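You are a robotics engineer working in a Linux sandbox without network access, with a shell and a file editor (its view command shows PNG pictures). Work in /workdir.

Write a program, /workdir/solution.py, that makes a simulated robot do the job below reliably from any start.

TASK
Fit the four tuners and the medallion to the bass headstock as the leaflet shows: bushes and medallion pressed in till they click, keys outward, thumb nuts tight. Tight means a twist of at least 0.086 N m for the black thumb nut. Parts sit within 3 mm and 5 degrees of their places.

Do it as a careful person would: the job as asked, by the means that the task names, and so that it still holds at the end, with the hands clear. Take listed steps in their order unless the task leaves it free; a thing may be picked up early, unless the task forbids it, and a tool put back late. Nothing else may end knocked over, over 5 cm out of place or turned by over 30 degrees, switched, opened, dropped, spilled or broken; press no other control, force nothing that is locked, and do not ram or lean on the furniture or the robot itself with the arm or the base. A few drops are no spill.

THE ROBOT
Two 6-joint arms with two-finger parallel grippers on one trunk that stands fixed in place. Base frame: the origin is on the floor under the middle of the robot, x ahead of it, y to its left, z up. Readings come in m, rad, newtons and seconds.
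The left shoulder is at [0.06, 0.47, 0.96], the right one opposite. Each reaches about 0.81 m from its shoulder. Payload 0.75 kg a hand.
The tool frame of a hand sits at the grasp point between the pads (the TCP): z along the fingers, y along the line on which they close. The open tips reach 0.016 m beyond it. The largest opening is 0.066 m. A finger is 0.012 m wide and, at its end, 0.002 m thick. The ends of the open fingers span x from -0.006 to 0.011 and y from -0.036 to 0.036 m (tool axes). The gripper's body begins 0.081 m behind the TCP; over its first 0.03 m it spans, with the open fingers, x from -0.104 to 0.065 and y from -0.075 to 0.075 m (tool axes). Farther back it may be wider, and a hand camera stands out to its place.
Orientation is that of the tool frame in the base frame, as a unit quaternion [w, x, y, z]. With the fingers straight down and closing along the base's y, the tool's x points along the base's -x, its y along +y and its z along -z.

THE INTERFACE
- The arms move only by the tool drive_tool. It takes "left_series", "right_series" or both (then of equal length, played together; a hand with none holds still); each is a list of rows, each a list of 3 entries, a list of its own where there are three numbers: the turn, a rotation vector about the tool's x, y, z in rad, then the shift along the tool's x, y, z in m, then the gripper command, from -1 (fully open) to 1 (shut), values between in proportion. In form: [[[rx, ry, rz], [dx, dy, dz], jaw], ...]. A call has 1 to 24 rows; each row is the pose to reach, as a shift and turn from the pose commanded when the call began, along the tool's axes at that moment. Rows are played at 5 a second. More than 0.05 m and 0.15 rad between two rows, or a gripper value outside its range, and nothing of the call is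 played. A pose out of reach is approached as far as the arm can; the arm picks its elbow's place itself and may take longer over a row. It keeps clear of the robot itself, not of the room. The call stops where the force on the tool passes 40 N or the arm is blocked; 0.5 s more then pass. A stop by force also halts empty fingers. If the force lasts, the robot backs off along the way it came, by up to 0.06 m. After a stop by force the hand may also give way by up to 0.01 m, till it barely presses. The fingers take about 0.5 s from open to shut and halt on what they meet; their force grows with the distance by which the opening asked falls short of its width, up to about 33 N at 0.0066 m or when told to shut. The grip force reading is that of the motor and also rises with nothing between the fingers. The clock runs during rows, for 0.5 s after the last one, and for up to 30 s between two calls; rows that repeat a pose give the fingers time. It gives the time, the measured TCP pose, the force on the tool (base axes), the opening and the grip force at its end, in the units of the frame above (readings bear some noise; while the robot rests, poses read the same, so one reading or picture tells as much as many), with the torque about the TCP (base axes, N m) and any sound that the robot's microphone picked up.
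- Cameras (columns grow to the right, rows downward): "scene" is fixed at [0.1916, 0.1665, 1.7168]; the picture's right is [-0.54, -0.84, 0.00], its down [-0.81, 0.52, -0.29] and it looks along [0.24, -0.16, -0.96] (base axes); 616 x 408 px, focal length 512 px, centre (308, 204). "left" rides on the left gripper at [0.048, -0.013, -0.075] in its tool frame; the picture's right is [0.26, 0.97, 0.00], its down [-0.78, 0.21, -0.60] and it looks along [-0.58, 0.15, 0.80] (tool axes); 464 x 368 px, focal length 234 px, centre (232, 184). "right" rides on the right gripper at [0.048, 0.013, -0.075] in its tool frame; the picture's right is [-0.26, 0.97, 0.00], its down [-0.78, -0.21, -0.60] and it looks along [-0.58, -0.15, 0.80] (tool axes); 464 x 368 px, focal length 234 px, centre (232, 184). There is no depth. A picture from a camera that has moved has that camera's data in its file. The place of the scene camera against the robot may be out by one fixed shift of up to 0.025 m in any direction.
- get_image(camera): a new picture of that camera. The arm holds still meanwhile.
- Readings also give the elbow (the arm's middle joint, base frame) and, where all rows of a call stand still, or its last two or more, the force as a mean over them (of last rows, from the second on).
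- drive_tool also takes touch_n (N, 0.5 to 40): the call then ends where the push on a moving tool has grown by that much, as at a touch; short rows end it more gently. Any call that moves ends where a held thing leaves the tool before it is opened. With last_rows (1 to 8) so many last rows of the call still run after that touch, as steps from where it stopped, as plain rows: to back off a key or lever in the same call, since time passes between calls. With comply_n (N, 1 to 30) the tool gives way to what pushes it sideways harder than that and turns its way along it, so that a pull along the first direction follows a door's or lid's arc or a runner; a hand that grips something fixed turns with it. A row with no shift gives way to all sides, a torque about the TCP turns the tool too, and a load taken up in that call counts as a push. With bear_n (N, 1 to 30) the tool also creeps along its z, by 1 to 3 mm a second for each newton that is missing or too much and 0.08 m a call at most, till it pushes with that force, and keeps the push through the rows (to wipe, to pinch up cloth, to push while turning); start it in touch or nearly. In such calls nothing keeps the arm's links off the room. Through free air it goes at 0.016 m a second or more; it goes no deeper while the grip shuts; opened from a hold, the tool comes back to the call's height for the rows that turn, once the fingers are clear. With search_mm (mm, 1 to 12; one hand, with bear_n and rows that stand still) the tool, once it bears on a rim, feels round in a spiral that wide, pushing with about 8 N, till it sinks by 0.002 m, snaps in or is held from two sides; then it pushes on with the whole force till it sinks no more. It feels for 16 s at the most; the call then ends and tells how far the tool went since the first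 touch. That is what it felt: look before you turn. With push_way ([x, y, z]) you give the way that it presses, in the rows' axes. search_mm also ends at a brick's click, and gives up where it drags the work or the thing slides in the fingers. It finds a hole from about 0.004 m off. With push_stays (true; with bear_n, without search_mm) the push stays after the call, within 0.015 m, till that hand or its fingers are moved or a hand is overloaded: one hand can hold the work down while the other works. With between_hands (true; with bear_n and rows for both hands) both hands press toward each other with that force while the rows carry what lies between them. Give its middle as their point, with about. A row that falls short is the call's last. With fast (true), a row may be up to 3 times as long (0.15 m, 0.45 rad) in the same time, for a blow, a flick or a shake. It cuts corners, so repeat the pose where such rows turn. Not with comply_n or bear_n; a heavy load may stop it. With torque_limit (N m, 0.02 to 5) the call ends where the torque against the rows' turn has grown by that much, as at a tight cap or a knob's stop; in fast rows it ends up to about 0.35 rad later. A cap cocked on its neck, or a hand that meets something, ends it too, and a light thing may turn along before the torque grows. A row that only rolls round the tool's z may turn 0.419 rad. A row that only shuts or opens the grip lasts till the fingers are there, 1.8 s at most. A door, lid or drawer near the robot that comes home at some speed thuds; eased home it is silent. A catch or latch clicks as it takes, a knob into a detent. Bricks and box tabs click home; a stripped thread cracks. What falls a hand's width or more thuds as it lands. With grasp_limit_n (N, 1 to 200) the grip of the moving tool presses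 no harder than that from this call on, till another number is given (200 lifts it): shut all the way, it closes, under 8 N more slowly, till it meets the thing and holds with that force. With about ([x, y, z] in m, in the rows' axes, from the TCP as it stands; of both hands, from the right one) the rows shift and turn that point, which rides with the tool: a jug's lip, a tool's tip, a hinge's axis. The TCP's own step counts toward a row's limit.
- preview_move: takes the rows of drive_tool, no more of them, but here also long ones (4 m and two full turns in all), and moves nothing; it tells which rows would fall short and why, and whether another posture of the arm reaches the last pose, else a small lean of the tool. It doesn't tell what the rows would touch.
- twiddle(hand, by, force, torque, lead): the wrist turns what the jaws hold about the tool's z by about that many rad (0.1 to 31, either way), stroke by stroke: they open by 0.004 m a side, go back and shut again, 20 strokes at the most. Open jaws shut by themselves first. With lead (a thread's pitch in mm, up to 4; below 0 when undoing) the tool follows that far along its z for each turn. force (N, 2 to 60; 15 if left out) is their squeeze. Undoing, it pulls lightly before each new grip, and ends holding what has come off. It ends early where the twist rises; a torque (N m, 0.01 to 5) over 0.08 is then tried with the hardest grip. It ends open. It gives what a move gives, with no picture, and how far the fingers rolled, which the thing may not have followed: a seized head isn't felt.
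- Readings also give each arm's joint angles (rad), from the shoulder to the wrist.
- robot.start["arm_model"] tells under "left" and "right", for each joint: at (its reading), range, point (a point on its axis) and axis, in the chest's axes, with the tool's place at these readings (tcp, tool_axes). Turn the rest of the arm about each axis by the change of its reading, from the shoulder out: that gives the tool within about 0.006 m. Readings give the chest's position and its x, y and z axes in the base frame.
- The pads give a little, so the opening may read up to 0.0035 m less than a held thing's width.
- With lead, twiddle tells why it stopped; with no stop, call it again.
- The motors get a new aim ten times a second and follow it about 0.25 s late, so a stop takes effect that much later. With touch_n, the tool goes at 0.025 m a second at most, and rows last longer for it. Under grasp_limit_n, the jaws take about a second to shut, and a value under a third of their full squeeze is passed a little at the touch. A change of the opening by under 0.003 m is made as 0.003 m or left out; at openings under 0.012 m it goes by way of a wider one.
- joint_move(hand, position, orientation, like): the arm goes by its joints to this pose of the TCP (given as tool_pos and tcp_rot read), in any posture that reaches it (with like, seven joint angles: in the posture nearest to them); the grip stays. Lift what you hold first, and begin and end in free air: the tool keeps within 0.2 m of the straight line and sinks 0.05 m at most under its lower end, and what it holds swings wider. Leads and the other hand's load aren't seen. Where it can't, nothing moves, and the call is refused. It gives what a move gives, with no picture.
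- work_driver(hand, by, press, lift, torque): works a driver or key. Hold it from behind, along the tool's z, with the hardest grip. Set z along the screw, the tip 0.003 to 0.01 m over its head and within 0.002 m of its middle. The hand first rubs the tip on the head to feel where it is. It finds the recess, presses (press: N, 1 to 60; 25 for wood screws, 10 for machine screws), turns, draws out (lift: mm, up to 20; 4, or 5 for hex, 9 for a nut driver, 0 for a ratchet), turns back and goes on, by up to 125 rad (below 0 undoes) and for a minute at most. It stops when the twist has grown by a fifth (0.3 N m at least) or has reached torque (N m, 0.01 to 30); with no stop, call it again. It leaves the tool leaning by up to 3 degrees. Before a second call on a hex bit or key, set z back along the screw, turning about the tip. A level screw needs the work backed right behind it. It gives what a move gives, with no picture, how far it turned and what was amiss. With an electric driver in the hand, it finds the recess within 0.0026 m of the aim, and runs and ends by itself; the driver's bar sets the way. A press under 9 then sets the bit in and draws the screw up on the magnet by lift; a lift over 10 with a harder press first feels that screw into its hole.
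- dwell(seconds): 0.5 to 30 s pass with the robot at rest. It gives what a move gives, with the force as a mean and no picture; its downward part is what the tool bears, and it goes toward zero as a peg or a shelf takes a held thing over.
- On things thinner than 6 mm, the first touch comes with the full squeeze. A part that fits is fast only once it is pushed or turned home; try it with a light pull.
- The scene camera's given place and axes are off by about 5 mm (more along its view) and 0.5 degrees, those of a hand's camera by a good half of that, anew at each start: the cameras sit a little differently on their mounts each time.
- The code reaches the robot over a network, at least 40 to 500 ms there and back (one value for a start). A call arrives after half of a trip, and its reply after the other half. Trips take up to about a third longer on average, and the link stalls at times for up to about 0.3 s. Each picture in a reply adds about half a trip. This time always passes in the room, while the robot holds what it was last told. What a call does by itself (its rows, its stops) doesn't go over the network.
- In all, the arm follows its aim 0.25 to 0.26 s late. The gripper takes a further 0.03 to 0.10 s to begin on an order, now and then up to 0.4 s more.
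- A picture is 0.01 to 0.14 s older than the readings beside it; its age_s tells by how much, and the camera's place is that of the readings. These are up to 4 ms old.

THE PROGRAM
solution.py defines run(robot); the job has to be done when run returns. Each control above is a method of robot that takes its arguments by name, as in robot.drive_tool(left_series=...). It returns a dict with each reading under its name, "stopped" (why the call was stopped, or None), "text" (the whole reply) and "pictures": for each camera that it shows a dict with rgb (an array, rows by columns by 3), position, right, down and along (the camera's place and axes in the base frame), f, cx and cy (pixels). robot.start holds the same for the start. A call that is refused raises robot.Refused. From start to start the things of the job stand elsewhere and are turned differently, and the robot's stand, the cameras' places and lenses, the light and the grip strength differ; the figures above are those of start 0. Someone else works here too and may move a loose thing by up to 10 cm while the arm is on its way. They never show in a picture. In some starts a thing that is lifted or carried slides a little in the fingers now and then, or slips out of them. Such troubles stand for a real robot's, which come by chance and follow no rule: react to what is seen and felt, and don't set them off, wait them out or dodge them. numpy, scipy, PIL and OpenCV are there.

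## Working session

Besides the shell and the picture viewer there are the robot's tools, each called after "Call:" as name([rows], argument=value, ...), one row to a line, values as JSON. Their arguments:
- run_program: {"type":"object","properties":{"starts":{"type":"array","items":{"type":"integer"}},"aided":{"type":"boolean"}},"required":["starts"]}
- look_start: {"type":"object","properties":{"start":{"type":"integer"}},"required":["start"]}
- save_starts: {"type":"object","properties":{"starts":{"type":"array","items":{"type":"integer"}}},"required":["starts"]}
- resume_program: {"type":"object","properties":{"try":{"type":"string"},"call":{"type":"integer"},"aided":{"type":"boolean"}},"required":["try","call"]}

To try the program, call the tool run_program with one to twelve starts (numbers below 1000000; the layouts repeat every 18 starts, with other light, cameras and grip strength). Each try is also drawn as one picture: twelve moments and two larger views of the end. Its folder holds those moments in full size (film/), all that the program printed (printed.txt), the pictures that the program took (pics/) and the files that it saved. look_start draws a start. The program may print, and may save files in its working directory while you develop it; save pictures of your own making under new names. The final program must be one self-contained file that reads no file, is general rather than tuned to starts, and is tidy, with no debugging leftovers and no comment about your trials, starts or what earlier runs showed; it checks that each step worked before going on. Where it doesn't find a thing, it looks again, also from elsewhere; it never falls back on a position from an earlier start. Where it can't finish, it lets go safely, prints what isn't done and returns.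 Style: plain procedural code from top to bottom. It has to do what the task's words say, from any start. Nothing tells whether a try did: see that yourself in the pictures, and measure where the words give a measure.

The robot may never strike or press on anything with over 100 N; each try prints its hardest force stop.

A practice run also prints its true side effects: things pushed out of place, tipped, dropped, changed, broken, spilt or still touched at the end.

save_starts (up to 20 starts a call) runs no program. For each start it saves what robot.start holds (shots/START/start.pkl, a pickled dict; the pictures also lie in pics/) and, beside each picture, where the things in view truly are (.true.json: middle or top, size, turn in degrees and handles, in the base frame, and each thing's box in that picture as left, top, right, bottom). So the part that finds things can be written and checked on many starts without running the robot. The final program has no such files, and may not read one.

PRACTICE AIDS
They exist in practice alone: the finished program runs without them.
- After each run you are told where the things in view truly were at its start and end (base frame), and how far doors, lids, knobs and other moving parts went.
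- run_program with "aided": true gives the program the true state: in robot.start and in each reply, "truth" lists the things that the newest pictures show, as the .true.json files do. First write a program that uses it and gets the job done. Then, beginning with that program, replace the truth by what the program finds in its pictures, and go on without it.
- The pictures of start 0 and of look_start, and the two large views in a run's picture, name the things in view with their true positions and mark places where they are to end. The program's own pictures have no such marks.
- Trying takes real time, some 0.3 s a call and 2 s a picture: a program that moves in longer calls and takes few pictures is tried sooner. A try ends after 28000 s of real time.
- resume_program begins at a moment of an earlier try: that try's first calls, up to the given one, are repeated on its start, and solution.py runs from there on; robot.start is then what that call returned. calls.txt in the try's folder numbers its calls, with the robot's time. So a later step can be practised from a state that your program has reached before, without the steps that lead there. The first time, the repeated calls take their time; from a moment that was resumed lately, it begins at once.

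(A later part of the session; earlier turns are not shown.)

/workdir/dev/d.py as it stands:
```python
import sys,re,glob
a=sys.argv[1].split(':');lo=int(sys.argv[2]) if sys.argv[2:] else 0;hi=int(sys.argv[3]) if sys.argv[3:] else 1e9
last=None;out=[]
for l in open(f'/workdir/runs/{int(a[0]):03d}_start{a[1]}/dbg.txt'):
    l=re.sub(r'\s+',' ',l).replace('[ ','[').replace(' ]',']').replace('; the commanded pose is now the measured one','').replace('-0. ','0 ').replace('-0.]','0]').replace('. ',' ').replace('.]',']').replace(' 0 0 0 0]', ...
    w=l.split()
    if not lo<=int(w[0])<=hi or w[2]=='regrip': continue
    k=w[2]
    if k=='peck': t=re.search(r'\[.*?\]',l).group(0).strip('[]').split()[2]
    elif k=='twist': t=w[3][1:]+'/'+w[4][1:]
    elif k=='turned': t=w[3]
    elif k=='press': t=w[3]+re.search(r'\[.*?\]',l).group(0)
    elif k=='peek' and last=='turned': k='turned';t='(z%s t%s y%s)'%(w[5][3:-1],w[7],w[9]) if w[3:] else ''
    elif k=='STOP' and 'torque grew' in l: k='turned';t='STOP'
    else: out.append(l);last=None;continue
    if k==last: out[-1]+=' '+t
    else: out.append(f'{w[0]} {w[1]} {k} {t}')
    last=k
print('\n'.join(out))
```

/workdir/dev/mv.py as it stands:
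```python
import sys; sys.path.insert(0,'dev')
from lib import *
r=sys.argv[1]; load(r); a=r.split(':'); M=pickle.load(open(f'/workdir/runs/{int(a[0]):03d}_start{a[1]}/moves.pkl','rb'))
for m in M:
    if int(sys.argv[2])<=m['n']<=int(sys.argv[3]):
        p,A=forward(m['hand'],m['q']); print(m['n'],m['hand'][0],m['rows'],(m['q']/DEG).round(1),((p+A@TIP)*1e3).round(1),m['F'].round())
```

```bash
cd /workdir; python dev/mv.py 68:122 556 574; sed -n 560,573p runs/068_start122/calls.txt | cut -c1-400; cat src/h_plate.py
```

```text
556 l 2 [ -35.6   52.4   57.7   -6.7   53.2 -159.6] [552.8  91.  788.2] [ 0.  0. 18.]
557 l 3 [ -35.5   52.3   57.6   -6.9   53.7 -159.1] [551.7  91.8 789.6] [-2.  1. -3.]
559 l 3 [ -35.5   52.3   57.5   -6.9   53.4 -159.1] [553.4  90.8 791. ] [ 5. -4. -2.]
560 l 3 [ -35.5   52.2   57.6   -6.9   53.8 -159.1] [552.   91.5 790.6] [ 0. -0. -2.]
561 l 3 [ -35.5   52.2   57.4   -7.3   53.8 -158.9] [552.3  90.1 791.8] [ 1. -1. -1.]
562 l 3 [ -35.5   52.5   57.4   -7.3   53.4 -158.8] [553.1  89.8 789.6] [ 6. -6.  0.]
563 l 3 [ -35.5   52.5   57.4   -7.4   53.2 -158.6] [553.2  89.8 789.5] [ 3. -2.  1.]
564 l 3 [ -35.5   52.5   57.4   -7.3   53.4 -158.7] [553.   90.1 789.4] [ 1. -0.  2.]
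565 l 3 [ -35.6   52.5   57.4   -7.2   53.6 -158.9] [552.   90.3 789.2] [1. 0. 2.]
566 l 2 [ -35.6   52.5   57.5   -7.4   53.3 -158.8] [552.   89.5 788.7] [ 0. -0. 10.]
567 l 2 [ -35.6   52.5   57.5   -7.4   53.3 -158.9] [552.1  89.4 788.2] [-5.  4. 13.]
570 l 2 [ -34.9   52.8   56.9   -7.6   54.9 -159.3] [553.6  96.5 787.9] [-6.  4. -1.]
571 l 3 [ -35.1   52.8   57.2   -7.3   54.  -158.9] [554.2  94.3 787. ] [ 5. -2. -4.]
573 l 4 [ -34.9   52.5   57.    -9.    54.1 -158.1] [553.7  91.1 791.5] [ 0. -1. -2.]
574 l 3 [ -34.9   52.5   57.    -9.7   54.5 -157.7] [551.4  90.  791.6] [-4.  3. -1.]
560 678.0 s drive_tool
561 679.2 s drive_tool
562 680.4 s drive_tool
563 681.7 s drive_tool
564 682.9 s drive_tool
565 684.3 s drive_tool
566 685.4 s drive_tool
567 686.4 s drive_tool
568 687.6 s drive_tool
569 688.5 s joint_move
570 689.3 s joint_move
571 690.6 s drive_tool
572 690.7 s get_image
573 692.2 s drive_tool


# ---------------------------------------------------------------- the plates

EYE = (0, STUD_OFFSET, -1.8)
STUD_TOP = (0, STUD_OFFSET, STUD_HEIGHT - 1.8)


def plate_grip(along, heading, lean, side=0.0):
    """The tool's pose on a plate, with the fingertips either side of the worm or its shaft."""
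    tip_over = rot([side, 0, 0])
    axes = tip_over @ attitude(heading, lean, np.pi)
    return pose_at((WORM + tip_over @ [along - 2 * np.cos(heading), 0, -4.5]) * MM - axes @ HEEL, axes)


def strain(hand, pose):
    """How near a pose of the tool comes to the arm's limits, or the hand's body to the headstock: over 0 is too near."""
    q = inverse(hand, spot_on(pose), pose[:3, :3])
    stretch = norm(wrist_of(hand, spot_on(pose), pose[:3, :3]))
    x, y, z = spot_on(np.linalg.inv(state["head"]) @ pose, *HUMP / MM) / MM
    return max((stretch - 0.58) * 6, abs(q[5]) - 2.8, abs(q[3]) - 2.2, 0.3 - q[4], q[4] - 1.95,
               min(x + 100, 115 - y, 24 - z) / 50)


def risk(hand, pose):
    """The strain of a pose in which to take a plate, or how like it is to one in which that has failed."""
    likeness = [0.2 - 3 * sum(norm(spot_on(pose - failed, *point / MM)) for point in (HEEL, HUMP))
                for failed in state["failed grasps"]]
    return max([strain(hand, pose)] + likeness)


def grasp_plate(hand, pose, grip):
    """Takes hold of a plate and raises it a little; gives its pose in the tool frame."""
    goal = pose @ grip
    state["failed grasps"].append(goal)
    travel(hand, HEEL, spot_on(goal, *HEEL / MM) + UP * 0.022, goal[:3, :3], gap=0.02)
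    pose, score = sight([take(hand)], "plate", pose, 0.008)
    if score < 0.4:
        raise RuntimeError("the plate has been moved")
    goal = pose @ grip
    place = spot_on(goal, *HEEL / MM)
    slide(hand, HEEL, place + UP * MM, goal[:3, :3], 0.008)
    if where(hand, HEEL)[2] > place[2] + 0.009:
        raise RuntimeError("something is in the hand's way")
    settle(hand, HEEL, place, 1 * MM, 0.6 * MM)
    show('at', hand, HEEL, place)
    shut(hand)
    held = np.linalg.inv(tool_pose(hand)) @ pose
    slide(hand, HEEL, where(hand, HEEL) + UP * 0.007)
    held = check_hold(hand, take(hand), "plate", held)
    state["failed grasps"].pop()
    return held


def beside_head(place):
    """How far a place lies outside the headstock's outline, and the way out from there."""
    outline = posed(HEAD_OUTLINE, state["head"])
    point, inward = outline[norm((outline[:, 0] - place)[:, :2]).argmin(), :2]
    return (point - place) @ inward, -inward


def is_tucked(pose):
    """Whether the headstock overhangs a plate or leaves the fingers no room at its shaft."""
    return min(beside_head(spot_on(pose, *point))[0] for point in ((0, 10), (26, 14), (26, -47))) < 2 * MM


def pull_out(hand, pose):
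    """Draws a plate out from under the headstock by its key."""
    key = spot_on(pose, *KEY_MIDDLE[:2], 2.5)
    room, outward = beside_head(key)
    key -= outward * min(room + 5 * MM, 0)
    axes = attitude(np.arctan2(-outward[1], -outward[0]), 33 * DEG, np.pi)
    pull = (outward + pose[:3, 0]) * 0.03
    dbg('NOTE pull', P6(pose, state["head"]), room, pull)
    travel(hand, HEEL, key - axes[:, 2] * 0.05, axes, gap=0.048)
    slide(hand, HEEL, key + UP * MM, axes, 0.008)
    settle(hand, HEEL, key, 1.5 * MM, 0.7 * MM)
    if set_gap(hand, 0, grasp_limit_n=12) > 0.02:
        slide(hand, HEEL, key + pull + UP * MM, axes, 0.008)
        pose = moved(pose, np.r_[pull, 0, 0, 0])
    set_gap(hand, 0.048)
    rise(hand)
    state["loose"]["plate"].append(pose)


def seek_tucked_plate(hand):
    """Looks under the headstock's edge for a plate's key, and draws that plate out."""
    finds = []
    for x, y in ((-55, -10), (-55, 55), (-30, 95), (25, 95)):
        target = spot_on(state["head"], x, y, TOPS["plate"] + KEY_MIDDLE[2])
        shot = look_at(hand, target, 0.19, 45 * DEG)
        for key in sweep([shot], KEY, target, 0.05, ALL_TURNS, 3):
            key = refine([shot], KEY, key)
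            pose = key @ pose_at(-KEY_MIDDLE * MM)
            dbg('key', P6(key, state["head"]), round(match([shot], posed(KEY, key)), 2), is_tucked(pose))
            if is_tucked(pose):
                finds.append((match([shot], posed(KEY, key)), pose))
    score, pose = max(finds, key=lambda find: find[0], default=(0, None))
    if score > 0.66:
        pull_out(hand, pose)


def restage(hand, pose, final_grip):
    """Lays a plate down where one has lain, turned so that it can be taken with final_grip."""
    grips = [(lean * 3 + abs(side) * 6, plate_grip(26, heading, lean, side)) for heading in (0, np.pi)
             for lean in np.arange(0, 41, 10) * DEG for side in np.arange(-16, 17, 8) * DEG]
    plans = []
    for spot in state["free spots"]:
        room = min([norm(spot - spot_on(other, 20)) - 0.09 for other in state["loose"]["plate"]]
                   + [norm((spot - spot_on(state["head"]))[:2]) - 0.15, 0])
        for turn in np.arange(0, 360, 10) * DEG:
            stage = pose_at(spot - rot_z(turn) @ [0.02, 0, 0], rot_z(turn))
            for awkwardness, grip in grips * bool(strain(hand, stage @ final_grip) < 0.3):
                worst = max(risk(hand, pose @ grip), strain(hand, stage @ grip), risk(hand, stage @ final_grip))
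                rolls = [inverse(hand, spot_on(goal), goal[:3, :3])[5] for goal in (pose @ grip, stage @ grip)]
                cost = max(worst, -0.1) * 20 + abs(rolls[0] - rolls[1]) * 0.3 + awkwardness - room * 200
                plans.append((cost, grip, stage))
    _, grip, stage = min(plans, key=lambda plan: plan[0])
    dbg('restage', round(_, 2), P6(stage, state["head"]))
    held = grasp_plate(hand, pose, grip)
    if norm(spot_on(np.linalg.inv(state["head"]) @ pose)[:2]) < 0.13:
        slide(hand, HEEL, where(hand, HEEL) + pose[:3, 0] * 0.025)
    goal = stage @ np.linalg.inv(held)
    travel(hand, spot_on(held), spot_on(stage) + UP * 3 * MM, goal[:3, :3])
    feel_down(hand, spot_on(held), spot_on(stage), -1 * MM, 2)
    set_gap(hand, 0.02)
    slide(hand, HEEL, where(hand, HEEL) + UP * 0.025)
    return stage


def final_plate_grip(hand, seat):
    sense = np.sign(seat[0])
    grips = [plate_grip(0, np.pi * (sense < 0), lean * DEG, -sense * max(lean - 30, 0) * DEG) for lean in range(18, 42)]
    return next((grip for grip in grips if strain(hand, seat_pose(seat, state["head"]) @ grip) < -0.02), grips[-1])


def lay_plate(hand, seat, held):
    """Threads a held plate onto its stud, lowers it round its bush and lets go."""
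    goal = seat_pose(seat, state["head"])
    for attempt in range(6):
        travel(hand, spot_on(held, *EYE), spot_on(goal, *STUD_TOP) + UP * (3 if attempt else 6) * MM,
               (goal @ np.linalg.inv(held))[:3, :3])
        shot = take(hand)
        held, goal = check_hold(hand, shot, "plate", held), seat_pose(seat, head_in(shot, seat))
        if attempt and feel_down(hand, spot_on(held, *EYE), spot_on(goal, *STUD_TOP), 3.5 * MM, 20) > 2.5 * MM:
            break
    else:
        raise RuntimeError("the plate does not go onto its stud")
    held = check_hold(hand, take(hand), "plate", held)
    feel_down(hand, spot_on(held, z=-1.8), spot_on(goal, z=2), 3 * MM, 7,
              turn=lambda: wrap(turn_of(goal) - turn_of(tool_pose(hand) @ held)))
    peek(hand, 'plate', spot_on(goal, 23))
    set_gap(hand, 0.015)
    rise(hand)


def put_plate(kind, seat):
    hand, pose = next_part(kind, seat)
    if is_tucked(pose):
        pull_out(hand, pose)
        return
    grip = final_plate_grip(hand, seat)
    state["free spots"].append(spot_on(pose, 20))
    dbg('FETCH plate', P6(pose, state["head"]), round(strain(hand, pose @ grip), 2))
    if risk(hand, pose @ grip) > 0 or is_by_head(pose):
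        pose = restage(hand, pose, grip)
    lay_plate(hand, seat, grasp_plate(hand, pose, grip))
```

```bash
cd /workdir; cat src/f_skill.py
```

```text
# ---------------------------------------------------------------- finding the parts
# A round part's pose is that of the middle of its top. Heights are in mm over the headstock's face.

TOPS = {"bush": -20, "nut": -7.5, "post": 8, "medallion": -22.5, "plate": -42.2}
LENGTHS = {"bush": 13.7, "nut": 19, "post": 49, "medallion": 10.5}
SHAPES = {"bush": np.r_[ring(7.0, DARK), ring(8.3, BRIGHT)],
          "nut": np.r_[ring(2.65, DARK, count=20), ring(8.2, ANY)],
          "post": np.r_[ring(5.05, ANY, count=20), ring(10.9, BRIGHT, count=37)],
          "medallion": np.r_[ring(7.8, DARK), ring(9.4, BRIGHT)],
          "plate": PLATE}
STUDS = HOLES + np.sign(HOLES[:, :1]) * [0, STUD_OFFSET]
SEATS = {"bush": [(*hole, 2.9) for hole in HOLES[[2, 0, 3, 1]]],
         "plate": [(*hole, 1.8) for hole in HOLES],
         "nut": [(*stud, 22) for stud in STUDS[[0, 2, 1, 3]]],
         "post": [(*hole, 11.5) for hole in HOLES[[2, 0, 3, 1]]],
         "medallion": [(*MEDALLION_HOLE, 3.8)]}
PLATE_HAND = "left"
ALL_TURNS = np.arange(-180, 180, 3) * DEG
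BENCH_VIEWS = [(x, y, 25) for y in range(-280, 300, 105) for x in (-170, -70, 30, 120) if x < 0 or y > x + 100]
BENCH_VIEWS += [(190, 210, 50)]
FIXED = np.r_[MM, MM, 0.1 * MM, 0.01 * DEG, 0.01 * DEG, 0.2 * DEG]
AFLOAT = np.r_[3 * MM, 3 * MM, 2 * MM, 0.05 * DEG, 0.05 * DEG, 5 * DEG]
HELD = np.r_[2 * MM, 2 * MM, 1 * MM, 2 * DEG, 2 * DEG, 3 * DEG]


def level(height):
    """The z of a height over the headstock's face."""
    return state["head"][2, 3] + height * MM


def seat_pose(seat, head):
    """The pose that a part should have at a seat; a plate has its key outward."""
    return head @ pose_at(np.array(seat) * MM, rot_z(np.pi * (seat[0] < 0)))


def has_colours(kind, shot, pose):
    """Whether the rings round a pose are in view and coloured like the top of such a part."""
    points = np.array([posed(ring(radius, ANY), pose)[:, 0] for radius in (1.2, 5.5, 7.6, 10.5, 13)])
    pixels = project(shot, camera(shot), points)
    if not sample(clear_view(shot), pixels[:2], cv2.INTER_NEAREST).all():
        return False
    colours = np.median(sample(shot["rgb"], pixels), 1) + 1
    core, face, rim, edge, ground = np.log(colours @ BRIGHT)
    blue = np.log(colours[:, 2] / colours[:, 0])
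    enamelled = blue[1] > 0.2 and blue[1] > blue[0] + 0.2 and core > face
    return {"bush": rim > max(face, edge) + 0.05 and not enamelled,
            "nut": face > core + 0.35 and abs(blue[1]) < 0.35,
            "post": min(core, rim) > ground + 0.05,
            "medallion": enamelled,
            "plate": True}[kind]


def is_loose(kind, shots, pose):
    """Whether some shots show a part at a pose that is not one of its seats."""
    place = spot_on(np.linalg.inv(state["head"]) @ pose)[:2] / MM
    return (norm(np.array(SEATS[kind])[:, :2] - place).min() > 14
            and match(shots, posed(SHAPES[kind], pose)) > (0.5 if kind == "nut" and len(shots) > 1 else 0.6)
            and any(has_colours(kind, shot, pose) for shot in shots))


def find_all(kind, shot, centre, radius):
    """The loose parts of a kind that a shot shows round a place, each with how well it fits."""
    finds = []
    for pose in sweep([shot], SHAPES[kind], centre, radius, ALL_TURNS if kind == "plate" else (0.0,), 8):
        pose = refine([shot], SHAPES[kind], pose)
        on_head = (abs(spot_on(np.linalg.inv(state["head"]) @ pose)[:2]) < [45 * MM, 95 * MM]).all()
        if is_loose(kind, [shot], pose) and not on_head:
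            finds.append((match([shot], posed(SHAPES[kind], pose)), pose))
    return finds


def sight(shots, kind, pose, radius, lifts=(0,)):
    """The pose of a part near a given one, lifted by one of so many mm, that matches some shots best, and how well."""
    shape = SHAPES[kind]
    turns = turn_of(pose) + ALL_TURNS[abs(ALL_TURNS) <= radius * 40 * (kind == "plate")]
    finds = [refine(shots, shape, sweep(shots, shape, spot_on(pose) + UP * lift * MM, radius, turns)[0],
                    AFLOAT if len(shots) > 1 else RESTING) for lift in lifts]
    scores = [match(shots, posed(shape, find)) for find in finds]
    dbg('sight%d' % len(shots), P6(finds[np.argmax(scores)], pose), round(max(scores), 2))
    return finds[np.argmax(scores)], max(scores)


def survey(wanted, start):
    """Looks the bench over, from a place outward, till it has seen the wanted number of each kind of part."""
    finds = {kind: [] for kind in wanted}
    for shift, distance in ((0, 0.22), (50, 0.2)):
        views = [(spot_on(state["head"], x + shift / 2, y + shift, -30), lean * DEG) for x, y, lean in BENCH_VIEWS]
        for target, lean in sorted(views, key=lambda view: (view[0][1] * start[1] < 0, norm(view[0] - start))):
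            shot = look_at(HANDS[int(target[1] < 0)], target, distance, lean)
            middle = (camera(shot)[0] + target) / 2
            for kind in wanted:
                finds[kind] += find_all(kind, shot, np.r_[middle[:2], level(TOPS[kind])], 0.7 * distance)
                parts = state["loose"][kind] = []
                for _, pose in sorted(finds[kind], key=lambda find: -find[0]):
                    if all(norm(spot_on(pose) - spot_on(other)) > 0.015 for other in parts):
                        parts.append(pose)
            if all(len(state["loose"][kind]) >= count for kind, count in wanted.items()):
                dbg('SURVEY', {k: [P6(p, state["head"])[:2].round().astype(int).tolist() for p in state["loose"][k]] for k in wanted})
                return


def lean_for(hand, place):
    return np.arccos(-reaching(hand, place, 18 * DEG, TIP)[2, 2])


def is_by_head(pose):
    return norm((spot_on(pose) - spot_on(state["head"]))[:2]) < 0.115


def rank(pose):
    """Sorts the parts, near ones first; one by the headstock goes as soon as there is a free spot to turn it on."""
    return is_by_head(pose) != bool(state["free spots"]), norm(spot_on(pose) - SHOULDER["left"])


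def next_part(kind, seat):
    """Picks a loose part for a seat and takes a close look at it; gives the hand for it and its pose."""
    count = len(SEATS[kind]) - SEATS[kind].index(seat)
    start = spot_on(state["head"])
    for _ in range(5):
        if len(state["loose"][kind]) < count:
            survey({kind: count}, start)
        if len(state["loose"][kind]) < count and kind == "plate":
            seek_tucked_plate(PLATE_HAND)
        if not state["loose"][kind]:
            break
        state["loose"][kind].sort(key=rank)
        pose = state["loose"][kind].pop(0)
        start = spot_on(pose)
        hand = min([PLATE_HAND] if kind == "plate" else HANDS,
                   key=lambda hand: max(lean_for(hand, start), lean_for(hand, spot_on(state["head"], *seat))))
        shots = look_across(hand, spot_on(pose, 20), 0.17) if kind == "plate" else look_across(hand, start, 0.15)
        pose = sight(shots, kind, pose, 0.012, (0,) if kind == "plate" else (0, -5, -10))[0]
        if is_loose(kind, shots, pose):
            return hand, moved(pose, np.r_[UP * np.clip(level(TOPS[kind]) - pose[2, 3], -3 * MM, 3 * MM) / 2, 0, 0, 0])
        dbg('GONE', kind, start)
    raise RuntimeError(f"no loose {kind} is to be seen")


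# ---------------------------------------------------------------- handling

CRUISE = 34
GRIP_DEPTHS = {"bush": 4.9, "nut": 7, "post": 7, "medallion": 4}
PUSHES = {"bush": 6, "nut": 2.5, "post": 3, "medallion": 2.5}
RIMS = {"bush": 0, "nut": STUD_HEIGHT, "post": 2.9, "medallion": 0}
DEPTHS = {"bush": 4.3, "nut": 4.2, "post": 15, "medallion": 3.8}


def tool_pose(hand):
    return pose_at(*tool(hand))


def rise(hand, point=HEEL, pace=0.02):
    """Takes a point of the tool straight up, over all that stands about."""
    here = where(hand, point)
    if here[2] < level(CRUISE - 4):
        slide(hand, point, np.r_[here[:2], level(CRUISE)], pace=pace)


def travel(hand, point, place, axes, **options):
    """Takes a point of the tool to a place, up and over all that stands about."""
    change = inverse(hand, place - axes @ point, axes) - true_joints(hand)
    if norm((place - where(hand, point))[:2]) > 0.02 or abs(change).max() > 0.7:
        rise(hand, point)
        swing(hand, np.r_[place[:2], max(place[2], level(CRUISE))] - axes @ point, axes, **options)
    slide(hand, point, place, axes, 0.016, **options)


def feel_down(hand, point, place, depth, patience, force=1.5, turn=lambda: 0.0):
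    """Pecks round a place with a point of the tool till it sinks below it by depth; gives how far it sank."""
    lowest, misses, axes = -np.inf, 0, tool(hand)[1]
    miss = place - where(hand, point)
    while miss[2] < depth and norm(rotvec(tool(hand)[1] @ axes.T)[:2]) < 5 * DEG:
        if miss[2] > lowest + 0.7 * MM:
            lowest, misses = miss[2], max(misses - 1, 0) * (miss[2] > -MM)
            step, push = -2.5 * MM * UP, 0
        elif misses < patience:
            misses += 1
            radius = 0.35 * MM * np.sqrt(max(misses - 3, 0)) * (miss[2] < 3.6 * MM)
            step, push = rot_z(2.4 * misses)[:, 0] * radius - 0.7 * MM * UP, min(0.7 + misses, force)
        else:
            break
        nudge(hand, point, miss * [1, 1, 0] + step, turn(), push=push)
        miss = place - where(hand, point)
        show('peck', hand, point, place)
    if norm(rotvec(tool(hand)[1] @ axes.T)[:2]) > 3 * DEG: dbg('NOTE tilted', rotvec(tool(hand)[1] @ axes.T) / DEG)
    return miss[2]


def shut(hand):
    state["taken at"] = where(hand, TIP), tool(hand)[1]
    set_gap(hand, 0, grasp_limit_n=200)


def is_holding(hand):
    return state["gap"][hand] == 0 and reading(hand, "finger_gap") > 2 * MM


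def check_hold(hand, shot, kind, held):
    """Measures how a thing sits in the fingers."""
    if not is_holding(hand):
        raise RuntimeError(f"the {kind} is not in the fingers")
    pose = refine([shot], SHAPES[kind], tool_pose(hand) @ held, HELD if kind == "plate" else RESTING, (8, 5, 3, 2, 1.5))
    dbg('hold', P6(pose, tool_pose(hand) @ held), round(match([shot], posed(SHAPES[kind], pose)), 2), 'tilt', round(tilt_of(pose) / DEG, 1), 'gap', shot['gap'], truth(kind, spot_on(pose)))
    return np.linalg.inv(tool_pose(hand)) @ pose


def grasp_round(hand, kind, pose, seat):
    """Takes a round part by its sides and draws it straight up; gives its pose in the tool frame."""
    lean = max(lean_for(hand, spot_on(pose)), lean_for(hand, spot_on(state["head"], *seat) + UP * 5 * MM))
    axes = flipped(hand, spot_on(pose), lean)
    dbg('FETCH', kind, hand, 'lean', round(lean / DEG))
    travel(hand, TIP, spot_on(pose, z=12), axes, gap=0.034)
    pose, score = sight([take(hand)], kind, pose, 0.007)
    if score < 0.45:
        raise RuntimeError(f"the {kind} has been moved")
    goal = spot_on(pose, z=-GRIP_DEPTHS[kind])
    slide(hand, TIP, goal, axes, 0.008)
    settle(hand, TIP, goal, 0.6 * MM, 0.7 * MM)
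    show('at', hand, TIP, goal)
    shut(hand)
    held = check_hold(hand, take(hand), kind, np.linalg.inv(tool_pose(hand)) @ pose)
    rise(hand, spot_on(held, z=-LENGTHS[kind]), 0.008)
    show('held', hand, TIP, goal)
    return held


def hover(hand, kind, held, place):
    """Brings a held round part upright, with its foot just over a place."""
    travel(hand, spot_on(held, z=-LENGTHS[kind]), place + UP * 4 * MM, flipped(hand, place, np.arccos(-held[2, 2])))


def take_anew(hand, kind, held, seat):
    """Stands a part that may have swung between the pads on the headstock's face and takes it again."""
    middle = spot_on(state["head"])
    hover(hand, kind, held, middle)
    feel_down(hand, spot_on(held, z=-LENGTHS[kind]), middle, 0, 2)
    set_gap(hand, 0.028)
    rise(hand)
    return grasp_round(hand, kind, pose_at(middle + UP * LENGTHS[kind] * MM), seat)


def head_in(shot, seat):
    """The headstock's pose as a shot shows it, by its holes and parts other than those at a seat."""
    head, marks = state["head"], np.concatenate([shape for place, shape in state["marks"].items() if place != seat[:2]])
    pose = refine([shot], marks, sweep([shot], marks, spot_on(head), 3 * MM, [turn_of(head)])[0], FIXED)
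    dbg('head', P6(pose, head), round(match([shot], posed(marks, pose)), 2))
    return pose if match([shot], posed(marks, pose)) > 0.3 else head


def insert(hand, kind, held, seat):
    """Lowers a held round part past the rim of its seat, and lets go."""
    place, depth = spot_on(state["head"], *seat[:2], RIMS[kind]), DEPTHS[kind] * MM
    for attempt, share in enumerate((0.85, 0.8, 0.8, 0.75, 0.7, 0.7, 0.6, 0.6, 0.5)):
        try:
            if kind == "post":
                hover(hand, kind, held, place)
                held = check_swing(hand, check_hold(hand, take(hand), kind, held), 0 if attempt else 3.5 * DEG)
            elif kind == "bush" and attempt:
                held = take_anew(hand, kind, held, seat)
            hover(hand, kind, held, place)
            shot = take(hand)
            held, place = check_hold(hand, shot, kind, held), spot_on(head_in(shot, seat), *seat[:2], RIMS[kind])
            if kind == "post":
                sunk = lower_post(hand, held, place, attempt)
            else:
                sunk = feel_down(hand, spot_on(held, z=-LENGTHS[kind]), place, depth, 10 + 3 * attempt, PUSHES[kind])
            askew = norm((where(hand, spot_on(check_hold(hand, take(hand), kind, held))) - place)[:2])
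            dbg('askew %.1f' % (askew / MM))
            if sunk > share * depth and (kind != "bush" or askew < 1.3 * MM / share):
                set_gap(hand, shot["gap"] + 8 * MM)
                return rise(hand)
        except RuntimeError:
            dbg('MISHAP in insert')
            if not is_holding(hand):
                raise
    raise RuntimeError(f"the {kind} does not go in")


def put_round(kind, seat):
    hand, pose = next_part(kind, seat)
    insert(hand, kind, grasp_round(hand, kind, pose, seat), seat)
```

```bash
cd /workdir; cat src/g_bush.py; cat src/m_job.py; cat src/z_dev.py | head -120
```

```text
# ---------------------------------------------------------------- pressing

RIM_GAP = 12.4 * MM


def land_on(hand, top, within):
    """Sets the fingertips lightly on a top; tells whether within a distance of it, on the line on which they close."""
    for _ in range(4):
        settle(hand, SOLE, top + UP * 2.2 * MM, within * 0.8, 0.8 * MM)
        is_borne = feel_down(hand, SOLE, top, 3 * within, 2) < 3 * within
        show('over', hand, SOLE, top)
        if is_borne and norm((where(hand, SOLE) - top) * [1, 1, 0] @ tool(hand)[1] * [0.45, 1, 0.45]) < within:
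            return True
        slide(hand, SOLE, where(hand, SOLE) + UP * 3 * MM)
    return False


def bear_down(hand, forces, leeway):
    """Pushes harder and harder, till a click or till the fingers give way by more than leeway, and lifts off.

    Gives how far the fingers have skidded along the line on which they close.
    """
    clicks, q, start, axes = state["clicks"], true_joints(hand), where(hand, SOLE), tool(hand)[1]
    for force in forces:
        stopped = play(hand, [steer(hand, q, np.eye(6)[1], -UP * force)] * 2)
        slip = where(hand, SOLE) - start
        show('press %d' % force, hand, SOLE, start)
        if stopped or state["clicks"] > clicks or max(-slip[2] - 0.035 * MM * force, abs(slip @ axes[:, 1])) > leeway:
            break
    peek(hand, 'bush', start)
    play(hand, [steer(hand, q)] + [steer(hand, inverse(hand, start + UP * 5 * MM - axes @ SOLE, axes))] * 2)
    return slip @ axes[:, 1]


def press_top(hand, top, forces):
    """Presses on a solid top with shut fingers."""
    travel(hand, SOLE, top + UP * 5 * MM, flipped(hand, top, lean_for(hand, top)), gap=0)
    if land_on(hand, top, 0.9 * MM):
        bear_down(hand, forces, 3 * MM)
    rise(hand)


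def press_rim(hand, top, leeway):
    """Presses on a bush's rim with a finger either side. It cocks unless they are well centred; then they start afresh."""
    clicks, aside, axes = state["clicks"], 0.0, flipped(hand, top, lean_for(hand, top))
    travel(hand, SOLE, top + UP * 5 * MM, axes, gap=RIM_GAP)
    for _ in range(3):
        rim, score = sight([take(hand)], "bush", pose_at(top), 2 * MM)
        if state["clicks"] > clicks or score < 0.4:
            break
        if land_on(hand, spot_on(rim) + axes[:, 1] * aside, 0.45 * MM):
            aside -= 0.4 * MM * np.sign(bear_down(hand, range(5, 27, 3), leeway))
    rise(hand)


def press_home(kind, seat, attempt):
    hand = state["at work"]
    top = spot_on(head_in(look_at(hand, spot_on(state["head"], *seat), 0.135), seat), *seat) + UP * MM
    if kind == "bush":
        press_rim(hand, top, (0.45 + 0.1 * attempt) * MM)
    else:
        press_top(hand, top, range(5, 30, 3))
    peek(hand, kind, top)


# ---------------------------------------------------------------- the job

LEAST_SCORES = {"bush": 0.72, "plate": 0.58, "nut": 0.48, "post": 0.4, "medallion": 0.5}
MOST_PROUD = {"bush": 3, "plate": 1.8, "nut": 8.5, "post": 4.5, "medallion": 3}


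def find_placed(kind, seat):
    """Looks at a seat; gives the pose of the part there against the pose that it should have, or None."""
    target = spot_on(seat_pose(seat, state["head"]), 15 * (kind == "plate"))
    shots = look_across(state["at work"], target + UP * max(level(8) - target[2], 0), 0.135)
    goal = seat_pose(seat, head_in(shots[1], seat))
    pose, score = sight(shots, kind, goal, (15 if kind == "plate" else 3) * MM, range(0, 25 if kind == "post" else 10, 3))
    if kind == "post":
        score = 1 - sight(shots, "bush", pose_at(spot_on(goal, z=RIMS[kind] - seat[2])), 1.5 * MM)[1]
    dbg('placed', round(score, 2), truth(kind, spot_on(goal, 23 * (kind == 'plate'))))
    return np.linalg.inv(goal) @ pose if score > LEAST_SCORES[kind] else None


def square_up(seat):
    """Shuts the fingers gently on what stands askew at a seat, from a new side if it can; tells if anything is there."""
    place, point = spot_on(state["head"], *seat[:2], max(seat[2] - 3, 3.3)), (TIP + HEEL) / 2
    hand = min(HANDS, key=lambda hand: (max(lean_for(hand, place), 34 * DEG), hand == state["at work"]))
    look_at(hand, place, 0.15)
    travel(hand, point, place + UP * 2 * MM, flipped(hand, place, lean_for(hand, place)), gap=0.028)
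    settle(hand, point, place, 0.6 * MM, 0.6 * MM)
    is_there = set_gap(hand, 0, grasp_limit_n=8) > 10 * MM
    dbg('NOTE square', is_there)
    set_gap(hand, 0.028, grasp_limit_n=200)
    rise(hand)
    return is_there


def is_seated(kind, seat):
    """Whether a part is at a seat; one that lies askew or has stuck there is set right first."""
    for _ in range(3):
        offset = find_placed(kind, seat)
        if offset is None and kind in ("plate", "post"):
            return False
        if offset is not None and (norm(offset[:2, 3]) < 1.7 * MM and offset[2, 3] < MOST_PROUD[kind] * MM
                                   and (kind != "plate" or abs(turn_of(offset)) < 4 * DEG)):
            break
        dbg('NOTE askew')
        if kind == "plate":
            call_in(PLATE_HAND)
            pose = seat_pose(seat, state["head"]) @ offset
            lay_plate(PLATE_HAND, seat, grasp_plate(PLATE_HAND, pose, final_plate_grip(PLATE_HAND, seat)))
        elif kind == "post":
            press_top(state["at work"], spot_on(seat_pose(seat, state["head"]) @ offset), (5, 9))
        elif not square_up(seat):
            return False
    return True


def let_go():
    """Frees the working hand; what it still carries goes back to where it was taken."""
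    hand, taken = state["at work"], state.pop("taken at", None)
    if taken and is_holding(hand):
        place, axes = taken
        slide(hand, TIP, np.r_[where(hand, TIP)[:2], level(CRUISE + 50)])
        travel(hand, TIP, np.r_[place[:2], level(CRUISE + 50)], axes)
        slide(hand, TIP, place, axes)
    if state["gap"][hand] == 0:
        set_gap(hand, reading(hand, "finger_gap") + 10 * MM)
    rise(hand)


def fit(kind, seat, is_empty=True):
    """Brings a part to a seat and makes it fast; after a mishap it looks how things stand and goes on from there.

    Tells whether the part is known to be fast, as one that stands at its seat but never clicks is not.
    """
    clicks, presses = state["clicks"] + (kind in ("bush", "medallion")), 0
    for _ in range(14):
        try:
            let_go()
            if is_empty or not is_seated(kind, seat):
                is_empty, state["turned"] = False, 0.0
                (put_plate if kind == "plate" else put_round)(kind, seat)
                continue
            if kind in ("bush", "post", "medallion") and state["clicks"] < clicks:
                presses += 1
                press_home(kind, seat, presses)
            if screw_down(seat) if kind == "nut" else kind == "plate" or state["clicks"] >= clicks:
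                return True
            if presses >= 6:
                return False
        except RuntimeError as mishap:
            print(f"Trouble with a {kind}: {mishap}")
            dbg('MISHAP', mishap)
    raise RuntimeError(f"a {kind} could not be fitted")


def persist(step, *arguments):
    """Does a step, and does it again after a mishap."""
    for tries_left in (2, 1, 0):
        try:
            return step(*arguments)
        except RuntimeError:
            dbg('MISHAP in persist')
            if not tries_left:
                raise


def withdraw():
    """Lets go and takes the working hand clear of the bench."""
    if "head" in state:
        let_go()
    call_in(other_than(state["at work"]))


def begin(robot):
    state.clear()
    state.update({"robot": robot, "reading": robot.start, "clicks": 0, "at work": HANDS[0], "told": {}, "side slack": {},
                  "gap": dict.fromkeys(HANDS, FULL_GAP),
                  "errors": {hand: np.zeros(12) for hand in HANDS}, "drift": {hand: np.zeros(6) for hand in HANDS},
                  "loose": {kind: [] for kind in SEATS}, "marks": dict(HOLE_RINGS), "free spots": [], "failed grasps": []})


def run(robot):
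    begin(robot)
    to_do = [(kind, seat) for kind in SEATS for seat in SEATS[kind]]
    try:
        for hand in HANDS:
            reset_aim(hand)
        for hand in HANDS:
            persist(park, hand)
        persist(find_headstock)
        checkpoint('survey')
        persist(survey, {kind: len(SEATS[kind]) for kind in LENGTHS}, SHOULDER["right"])
        while to_do:
            kind, seat = to_do[0]
            checkpoint(kind)
            if kind == "nut":
                fit("plate", min(SEATS["plate"], key=lambda hole: norm(np.subtract(hole, seat))), is_empty=False)
            if not fit(kind, seat):
                print(f"A {kind} stands at its seat, but was not heard to click.")
            if kind != "plate":
                state["marks"][seat[:2]] = posed(SHAPES[kind], seat_pose(seat, np.eye(4)))
            to_do.pop(0)
        print("All parts are at their seats.")
        dbg('DONE')
    except (RuntimeError, robot.Refused) as mishap:
        print(f"Stopped: {mishap}. Not fitted: {', '.join(kind for kind, _ in to_do)}.")
        dbg('GAVE UP', mishap)
    try:
        persist(withdraw)
    except (RuntimeError, robot.Refused) as mishap:
        print(f"A hand could not be taken clear: {mishap}.")


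import pickle, sys
np.set_printoptions(precision=2, suppress=True, linewidth=200)
LOG = []
class Counted:
    def __init__(s, robot): s.robot = robot; s.n = 0; s.truth = None; s.Refused = robot.Refused
    def __getattr__(s, name):
        def call(**k):
            r = getattr(s.robot, name)(**k); s.n += 1
            if name == 'get_image' and r.get('heard'): dbg('HEARD in picture', r['heard'])
            if name == 'get_image': s.truth = r.get('truth'); s.raw = r['pictures'][k['camera']]['rgb']
            return r
        return call
_begin = begin
def begin(robot): _begin(robot); state["robot"] = Counted(robot)
_run = run
def run(robot):
    try: _run(robot)
    finally: save()
_take = take
TAG = ['']
def take(hand):
    s = _take(hand); r = state['robot']
    LOG.append({**s, 'rgb': np.array(r.raw, np.uint8), 'n': r.n, 'truth': r.truth, 'tag': TAG[0]})
    return s
MOVES = []
_play = play
def play(hand, aims, gap=None, **o):
    q0 = true_joints(hand); a0 = aim(hand); r = _play(hand, aims, gap, **o)
    MOVES.append(dict(hand=hand, n=state['robot'].n, q0=q0, a0=a0, a=aim(hand), q=true_joints(hand), rows=len(aims), F=reading(hand, 'wrist_force'), T=reading(hand, 'ft_torque'), t=state['reading']['time'], tag=TAG[0]))
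    if r: dbg('STOP', r)
    if state['reading'].get('heard'): dbg('HEARD', state['reading']['heard'])
    return r
def keep(): return {k: v for k, v in state.items() if k not in ('robot', 'reading', 'shots')}
def save(): pickle.dump((keep(), LOG), open('log.pkl', 'wb')); pickle.dump(MOVES, open('moves.pkl', 'wb'))
def checkpoint(name):
    TAG[0] = name
    pickle.dump({**keep(), 'reading': {k: v for k, v in state['reading'].items() if k != 'pictures'}}, open(f'ck_{state["robot"].n}.pkl', 'wb')); dbg('CHECKPOINT', name)
def restore(robot, run, n):
    begin(robot); state.update(pickle.load(open(f'/workdir/runs/{run}/ck_{n}.pkl', 'rb'))); state['robot'].n = n; fix()
def fix():
    H = state.get('head')
    if H is not None and H.ndim == 1: state['head'] = pose_at(H[:3], rot_z(H[3]))
def P6(p, ref=np.eye(4)):
    p = np.linalg.inv(ref) @ p; return np.r_[spot_on(p) / MM, rotvec(p[:3, :3]) / DEG].round(1)
def load(run):
    import glob
    a = run.split(':'); st, L = pickle.load(open(sorted(glob.glob(f'/workdir/runs/{int(a[0]):03d}_*' + ('t' + a[1] if a[1:] else '')))[0] + '/log.pkl', 'rb'))
    state.clear(); state["drift"] = {h: np.zeros(6) for h in HANDS}; state.update(st); fix()
    for s in L: s['raw'] = s['rgb']; s['rgb'] = cv2.GaussianBlur(s['rgb'].astype(np.float32), (0, 0), 0.7)
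    return L
def show(t, h, point=None, ref=None):
    p = where(h, TIP if point is None else point); A = rot_z(bearing(h, p)); r = state['reading']
    dbg(t, ((p - ref) @ A * 1e3).round(1), 'F', (reading(h, 'wrist_force') @ A).round().astype(int), 'gap', reading(h, 'finger_gap'))
def extra():
    return ' | '.join(l for l in state['reading']['text'].split('\n') if not l.startswith(('time', 'left_', 'right_', 'chest', 'left joints', 'right joints', 'stops so far')))
def truth(name, near):
    T = [t for t in state['robot'].truth or [] if name in t['name']]
    if not T: return ''
    t = min(T, key=lambda t: norm(t['centre'] - near[:3])); return f"truth {t['centre']} tilt {t['tilt']} yaw {t['yaw']}"
def peek(h, name, near):
    if state['robot'].truth is not None: take(h); dbg('peek', truth(name, near))
def dbg(*a):
    if 'robot' not in state: return print(*a)
    with open('dbg.txt', 'a') as f: print(state['robot'].n, '%.0fs' % state['reading']['time'], *a, file=f)
def observer(h='right'):
    p = np.array([0.47, -0.06, 0.87]) if h == 'right' else np.array([0.44, 0.17, 0.86])
    R = attitude(bearing(h, p) + SIDE[h] * -0.6, 22 * DEG, 0); swing(h, p + [-0.05, 0.08 * SIDE[h], 0.1], R); swing(h, p, R)
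def tilt_of(pose): return np.arccos(np.clip(pose[2, 2], -1, 1))
```

```bash
cd /workdir; python dev/d.py 68:122 150 300 | cut -c1-200; python dev/mv.py 68:122 252 263; python dev/d.py 68:122 600 760 | cut -c1-200 | grep -v "peck\|sight1"
```

```text
150 211s peck 1.2 0.6 0.4 0.7 0.7 1
155 217s over [0.3 -0.1 1] F [3 0 2] gap 0.0126
156 218s press 5[-0.2 -0.4 -1]
158 219s sight1 [0.2 0.6] 0.66
167 231s peck 1 0.9 0.6 0.7
170 234s over [-0.3 -0.6 0.7] F [-6 0 0] gap 0.0126
177 243s peck 0.9 0.7 0.6 0.5
180 247s over [0.5 -0.7 0.5] F [-2 -1 1] gap 0.0126
185 253s peck 1 0.2 -0.2 -1.2 -1 -1.7
190 259s over [-0.9 1.3 -1.7] F [-4 1 1] gap 0.0126
194 264s peck 0 0.6 -0.7 -1.1 -1.7
198 269s over [-0.8 1.7 -1.7] F [-6 0 0] gap 0.0126
207 278s head [-0.5 0.2 0 0 0 0.1] 0.8
207 278s sight3 [-0.4 0.1 0.2 0 0 0] 0.86
207 278s placed 0.86
209 279s head [-0.7 0] 0.68
212 283s sight1 [-0.1 -0.3] 0.56
214 285s peck 0.5 0.5 0.2 0.4
217 289s over [0.1 -0.8 0.4] F [-2 0 1] gap 0.013
222 295s peck 1 0.4 0.4 0.4
225 299s over [0.4 -0.2 0.4] F [-7 0 2] gap 0.0126
226 300s press 5[0.4 -0.1 -0.8] 8[0.6 -0.1 -1]
229 302s sight1 [-0.6 -0.1] 0.46
236 311s peck 1.9 0.9 -1.2 -1.1 -1.8
240 316s over [-0.8 -0.8 -1.8] F [1 0 0] gap 0.0126
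246 324s peck 0.8 -1.2 -2
248 326s over [0.2 -0.6 -2] F [-3 -1 2] gap 0.0126
251 330s peck 2 0.5 0.4 0.2 0.3
255 335s over [0.4 -0.3 0.3] F [3 -1 1] gap 0.0126
256 336s press 5[0 -0.1 -0.4] 8[0 0 -0.6]
260 340s STOP stopped in row 2 (left hand): the force on the tool passed its limit at 40 N (the readings are from after the stop)
260 340s press 11[-2 -1.9 -3.2]
262 341s sight1 [0.7 0.1] 0.53
269 351s peck 1.4 1 0.4 0.8 0.5 0.4
274 357s over [0.9 -0.4 0.4] F [0 0 2] gap 0.013
275 358s press 5[0.1 -0.1 -0.7] 8[0.3 -0.2 -1]
285 367s head [-0.3 0.2 0 0 0 0.1] 0.77
285 367s sight3 [-0.4 0.2 0.5 0 0 0] 0.81
285 367s placed 0.81
287 369s head [-0.5 -0.1 0 0 0 0.1] 0.73
290 372s sight1 [-0.8 0.3] 0.45
294 378s peck 1.4 1.1 0.7 0.5 0.4 0.2
299 384s over [0 -0.6 0.2] F [-2 1 0] gap 0.0126
252 l 3 [ -36.9   43.1   75.5   -6.4   45.2 -157.8] [509.2 109.6 789.7] [ 2. -1. -1.]
253 l 3 [ -37.    43.2   75.5   -6.4   44.8 -157.9] [510.2 108.7 789.6] [-2.  1.  2.]
254 l 3 [ -37.    43.2   75.5   -6.4   44.8 -158.1] [510.1 108.8 789.4] [ 3. -2.  2.]
255 l 3 [ -37.    43.2   75.5   -6.1   44.9 -158.5] [509.8 109.  789.5] [ 2. -3.  1.]
256 l 2 [ -37.    43.2   75.4   -6.2   45.  -158.5] [509.7 108.9 789.1] [-0.  0.  7.]
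257 l 2 [ -37.1   43.2   75.4   -6.    44.9 -158.8] [509.8 109.  788.9] [-1.  0. 10.]
260 l 2 [ -37.2   43.4   75.5   -6.1   45.2 -158.9] [507.1 108.7 786.2] [-2.  1.  3.]
261 l 3 [ -37.1   43.4   75.3   -6.1   45.8 -158.8] [507.  109.4 787.8] [-2.  1. -3.]
263 l 4 [ -37.2   43.3   75.    -5.4   45.3 -159. ] [510.9 109.1 790.3] [ 1. -1. -1.]
600 726s over [0.3 -0.9 -1.7] F [0 0 1] gap 0.0122
607 735s over [0 -0.3 -2.1] F [10 1 4] gap 0.0122
616 743s head [-0.1 -0.1] 0.89
616 743s sight3 [0.4 0.1 0.2 0 0 0] 0.85
616 743s placed 0.85
618 745s head [-0.5 0.3 -0.1 0 0 -0.1] 0.86
629 758s over [0.4 -0.1 0.3] F [5 1 1] gap 0.0122
630 759s press 5[0.1 -0.1 -0.4] 8[0.1 0.1 -1] 11[0.4 0.1 -1.2] 14[0 -0.1 -1.5]
643 774s over [0.8 0.3 0] F [1 0 3] gap 0.0122
649 781s over [-0.2 -0.3 0.4] F [-5 0 0] gap 0.0122
650 782s press 5[-0.1 -0.3 -0.6] 8[-0.1 -0.3 -0.9] 11[-0.2 -0.8 -1.9]
663 797s over [-0.2 0.2 0.4] F [-6 0 1] gap 0.0122
664 798s press 5[0.5 -0.2 -0.9] 8[0.3 -0.2 -1] 11[0 -0.2 -1.3] 14[0.2 -0.3 -1.3]
668 802s HEARD snap
668 802s press 17[0.1 -0.2 -2.2]
670 805s CHECKPOINT bush
677 812s sight3 [-0.1 -0.2 -0.6 0 0 0] 0.95
677 812s FETCH bush left lean 18
683 819s at [-0.1 0.4 -0.2] F [-3 1 -2] gap 0.0338
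685 820s hold [0.3 0.2] 0.78 tilt 0.0 gap 0.0166
686 823s held [-1.8 0 66.8] F [1 0 -2] gap 0.0166
689 827s hold [0 0] 0.85 tilt 0.2 gap 0.0166
689 827s head [0.5 -0.2 0.1 0 0 0.1] 0.68
694 832s hold [0.1 0] 0.86 tilt 0.3 gap 0.0166
694 832s askew 0.3
703 841s head [0.1 -0.1 -0.1 0 0 0] 0.76
703 841s sight3 [-0.3 0.1 0.8 0 0 0] 0.84
703 841s placed 0.84
705 842s head [-0.2 -0.1 -0.1 0 0 0] 0.79
717 857s over [-1.3 0.6 0.8] F [-2 0 1] gap 0.0122
728 871s over [0.6 -0.1 0.8] F [7 1 1] gap 0.0122
729 872s press 5[0.9 -0.3 -1.1]
739 884s over [0.5 0 0.7] F [0 0 1] gap 0.0122
740 884s press 5[0 -0.4 -0.6] 8[0.1 -0.3 -0.8]
742 887s HEARD snap
742 887s press 11[0.1 -0.4 -1.9]
745 890s CHECKPOINT bush
752 896s sight3 [0.4 -0.1 -0.4 0 0 0] 0.94
752 896s FETCH bush left lean 27
758 904s at [0.2 -0.2 -0.2] F [1 0 -1] gap 0.0338
760 905s hold [-0.5 -0.6] 0.98 tilt 0.0 gap 0.0166
```

```bash
cd /workdir; ls runs/068_start122 runs/068_start122/pics | head -30; cat src/a_kin.py
```

```text
runs/068_start122:
calls.txt
ck_1023.pkl
ck_1160.pkl
ck_1297.pkl
ck_1442.pkl
ck_1621.pkl
ck_1677.pkl
ck_1737.pkl
ck_1789.pkl
ck_1839.pkl
ck_315.pkl
ck_53.pkl
ck_670.pkl
ck_69.pkl
ck_745.pkl
ck_801.pkl
ck_855.pkl
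ck_916.pkl
ck_956.pkl
dbg.txt
film
film.png
log.pkl
moves.pkl
pics
printed.txt
solution.py

runs/068_start122/pics:
"""Fits the bushes, tuner plates, thumb nuts, string posts and the medallion to the bass headstock."""
import cv2
import numpy as np
from scipy.interpolate import CubicSpline
from scipy.spatial.transform import Rotation

MM = 0.001
DEG = np.pi / 180
UP = np.array([0.0, 0.0, 1.0])
HANDS = ("left", "right")

# ---------------------------------------------------------------- the arms

SHOULDER = {"left": np.array([0.06, 0.47, 0.96]), "right": np.array([0.06, -0.47, 0.96])}
SIDE = {"left": 1, "right": -1}
JOINT_SIGNS = {"left": np.array([-1, 1, 1, -1, 1, -1]), "right": np.ones(6)}
UPPER_ARM = np.array([0.0595, 0.0, 0.3])
FOREARM = 0.3
HAND_LENGTH = 0.1997
REACH = 0.592
EASY_REACH = 0.57
STIFFNESS = np.array([300, 230, 200, 60, 70, 20])
FULL_GAP = 0.066

# Points of the tool frame: between the fingertips' middles, their rear corners, the spots
# with which they press when they lean, the pads' ends, and the underside of a leaning hand's body.
TIP = np.array([3.5, 0, 15.8]) * MM
HEEL = np.array([-0.5, 0, 15.8]) * MM
SOLE = np.array([-2.3, 0, 15.2]) * MM
PAD = np.array([3.3, 0, 13]) * MM
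HUMP = np.array([-104, 0, -95]) * MM

state = {}


def rot_y(angle):
    c, s = np.cos(angle), np.sin(angle)
    return np.array([[c, 0, s], [0, 1, 0], [-s, 0, c]])


def rot_z(angle):
    c, s = np.cos(angle), np.sin(angle)
    return np.array([[c, -s, 0], [s, c, 0], [0, 0, 1]])


def rot(vector):
    return cv2.Rodrigues(np.array(vector, float))[0]


def rotvec(matrix):
    return Rotation.from_matrix(matrix).as_rotvec()


def norm(vector):
    return np.linalg.norm(vector, axis=-1)


def wrap(angle):
    return (angle + np.pi) % (2 * np.pi) - np.pi


def other_than(hand):
    return HANDS[hand == "left"]


def chain(hand, q):
    """The TCP's place and axes at the joint angles q, and its Jacobian."""
    frames = [rot_z(q[0])]
    for turn, angle in zip((rot_y, rot_y, rot_z, rot_y, rot_z), q[1:]):
        frames.append(frames[-1] @ turn(angle))
    elbow = SHOULDER[hand] + frames[1] @ UPPER_ARM
    wrist = elbow + frames[2][:, 2] * FOREARM
    place = wrist + frames[5][:, 2] * HAND_LENGTH
    axes = np.array([frame[:, k] for frame, k in zip(frames, (2, 1, 1, 2, 1, 2))])
    pivots = np.array([SHOULDER[hand], SHOULDER[hand], elbow, wrist, wrist, wrist])
    return place, frames[5], np.vstack([np.cross(axes, place - pivots).T, axes.T])


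def forward(hand, q):
    return chain(hand, q)[:2]


def wrist_of(hand, place, axes):
    return place - axes[:, 2] * HAND_LENGTH - SHOULDER[hand]


def inverse(hand, place, axes):
    wrist = wrist_of(hand, place, axes)
    upper, crank = norm(UPPER_ARM), np.arctan2(UPPER_ARM[0], UPPER_ARM[2])
    bend = np.arccos(np.clip((wrist @ wrist - upper**2 - FOREARM**2) / (2 * upper * FOREARM), -1, 1))
    waist = np.arctan2(wrist[1], wrist[0])
    lift = (np.arctan2(norm(wrist[:2]), wrist[2]) - crank
            - np.arctan2(FOREARM * np.sin(bend), upper + FOREARM * np.cos(bend)))
    m = (rot_z(waist) @ rot_y(lift + bend + crank)).T @ axes
    return np.array([waist, lift, bend + crank, np.arctan2(m[1, 2], m[0, 2]),
                     np.arccos(np.clip(m[2, 2], -1, 1)), np.arctan2(m[2, 1], -m[2, 0])])


def bearing(hand, place):
    return np.arctan2(place[1] - SHOULDER[hand][1], place[0] - SHOULDER[hand][0])


def attitude(heading, lean, roll):
    """Tool axes: fingers down, leaning by lean toward heading, rolled about themselves."""
    return rot_z(heading) @ rot_y(np.pi - lean) @ rot_z(roll)


def flipped(hand, place, lean):
    """The working attitude: leaning outward with the camera outermost, where it looks straight down."""
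    return attitude(bearing(hand, place) - SIDE[hand] * 16 * DEG, lean, np.pi)
```

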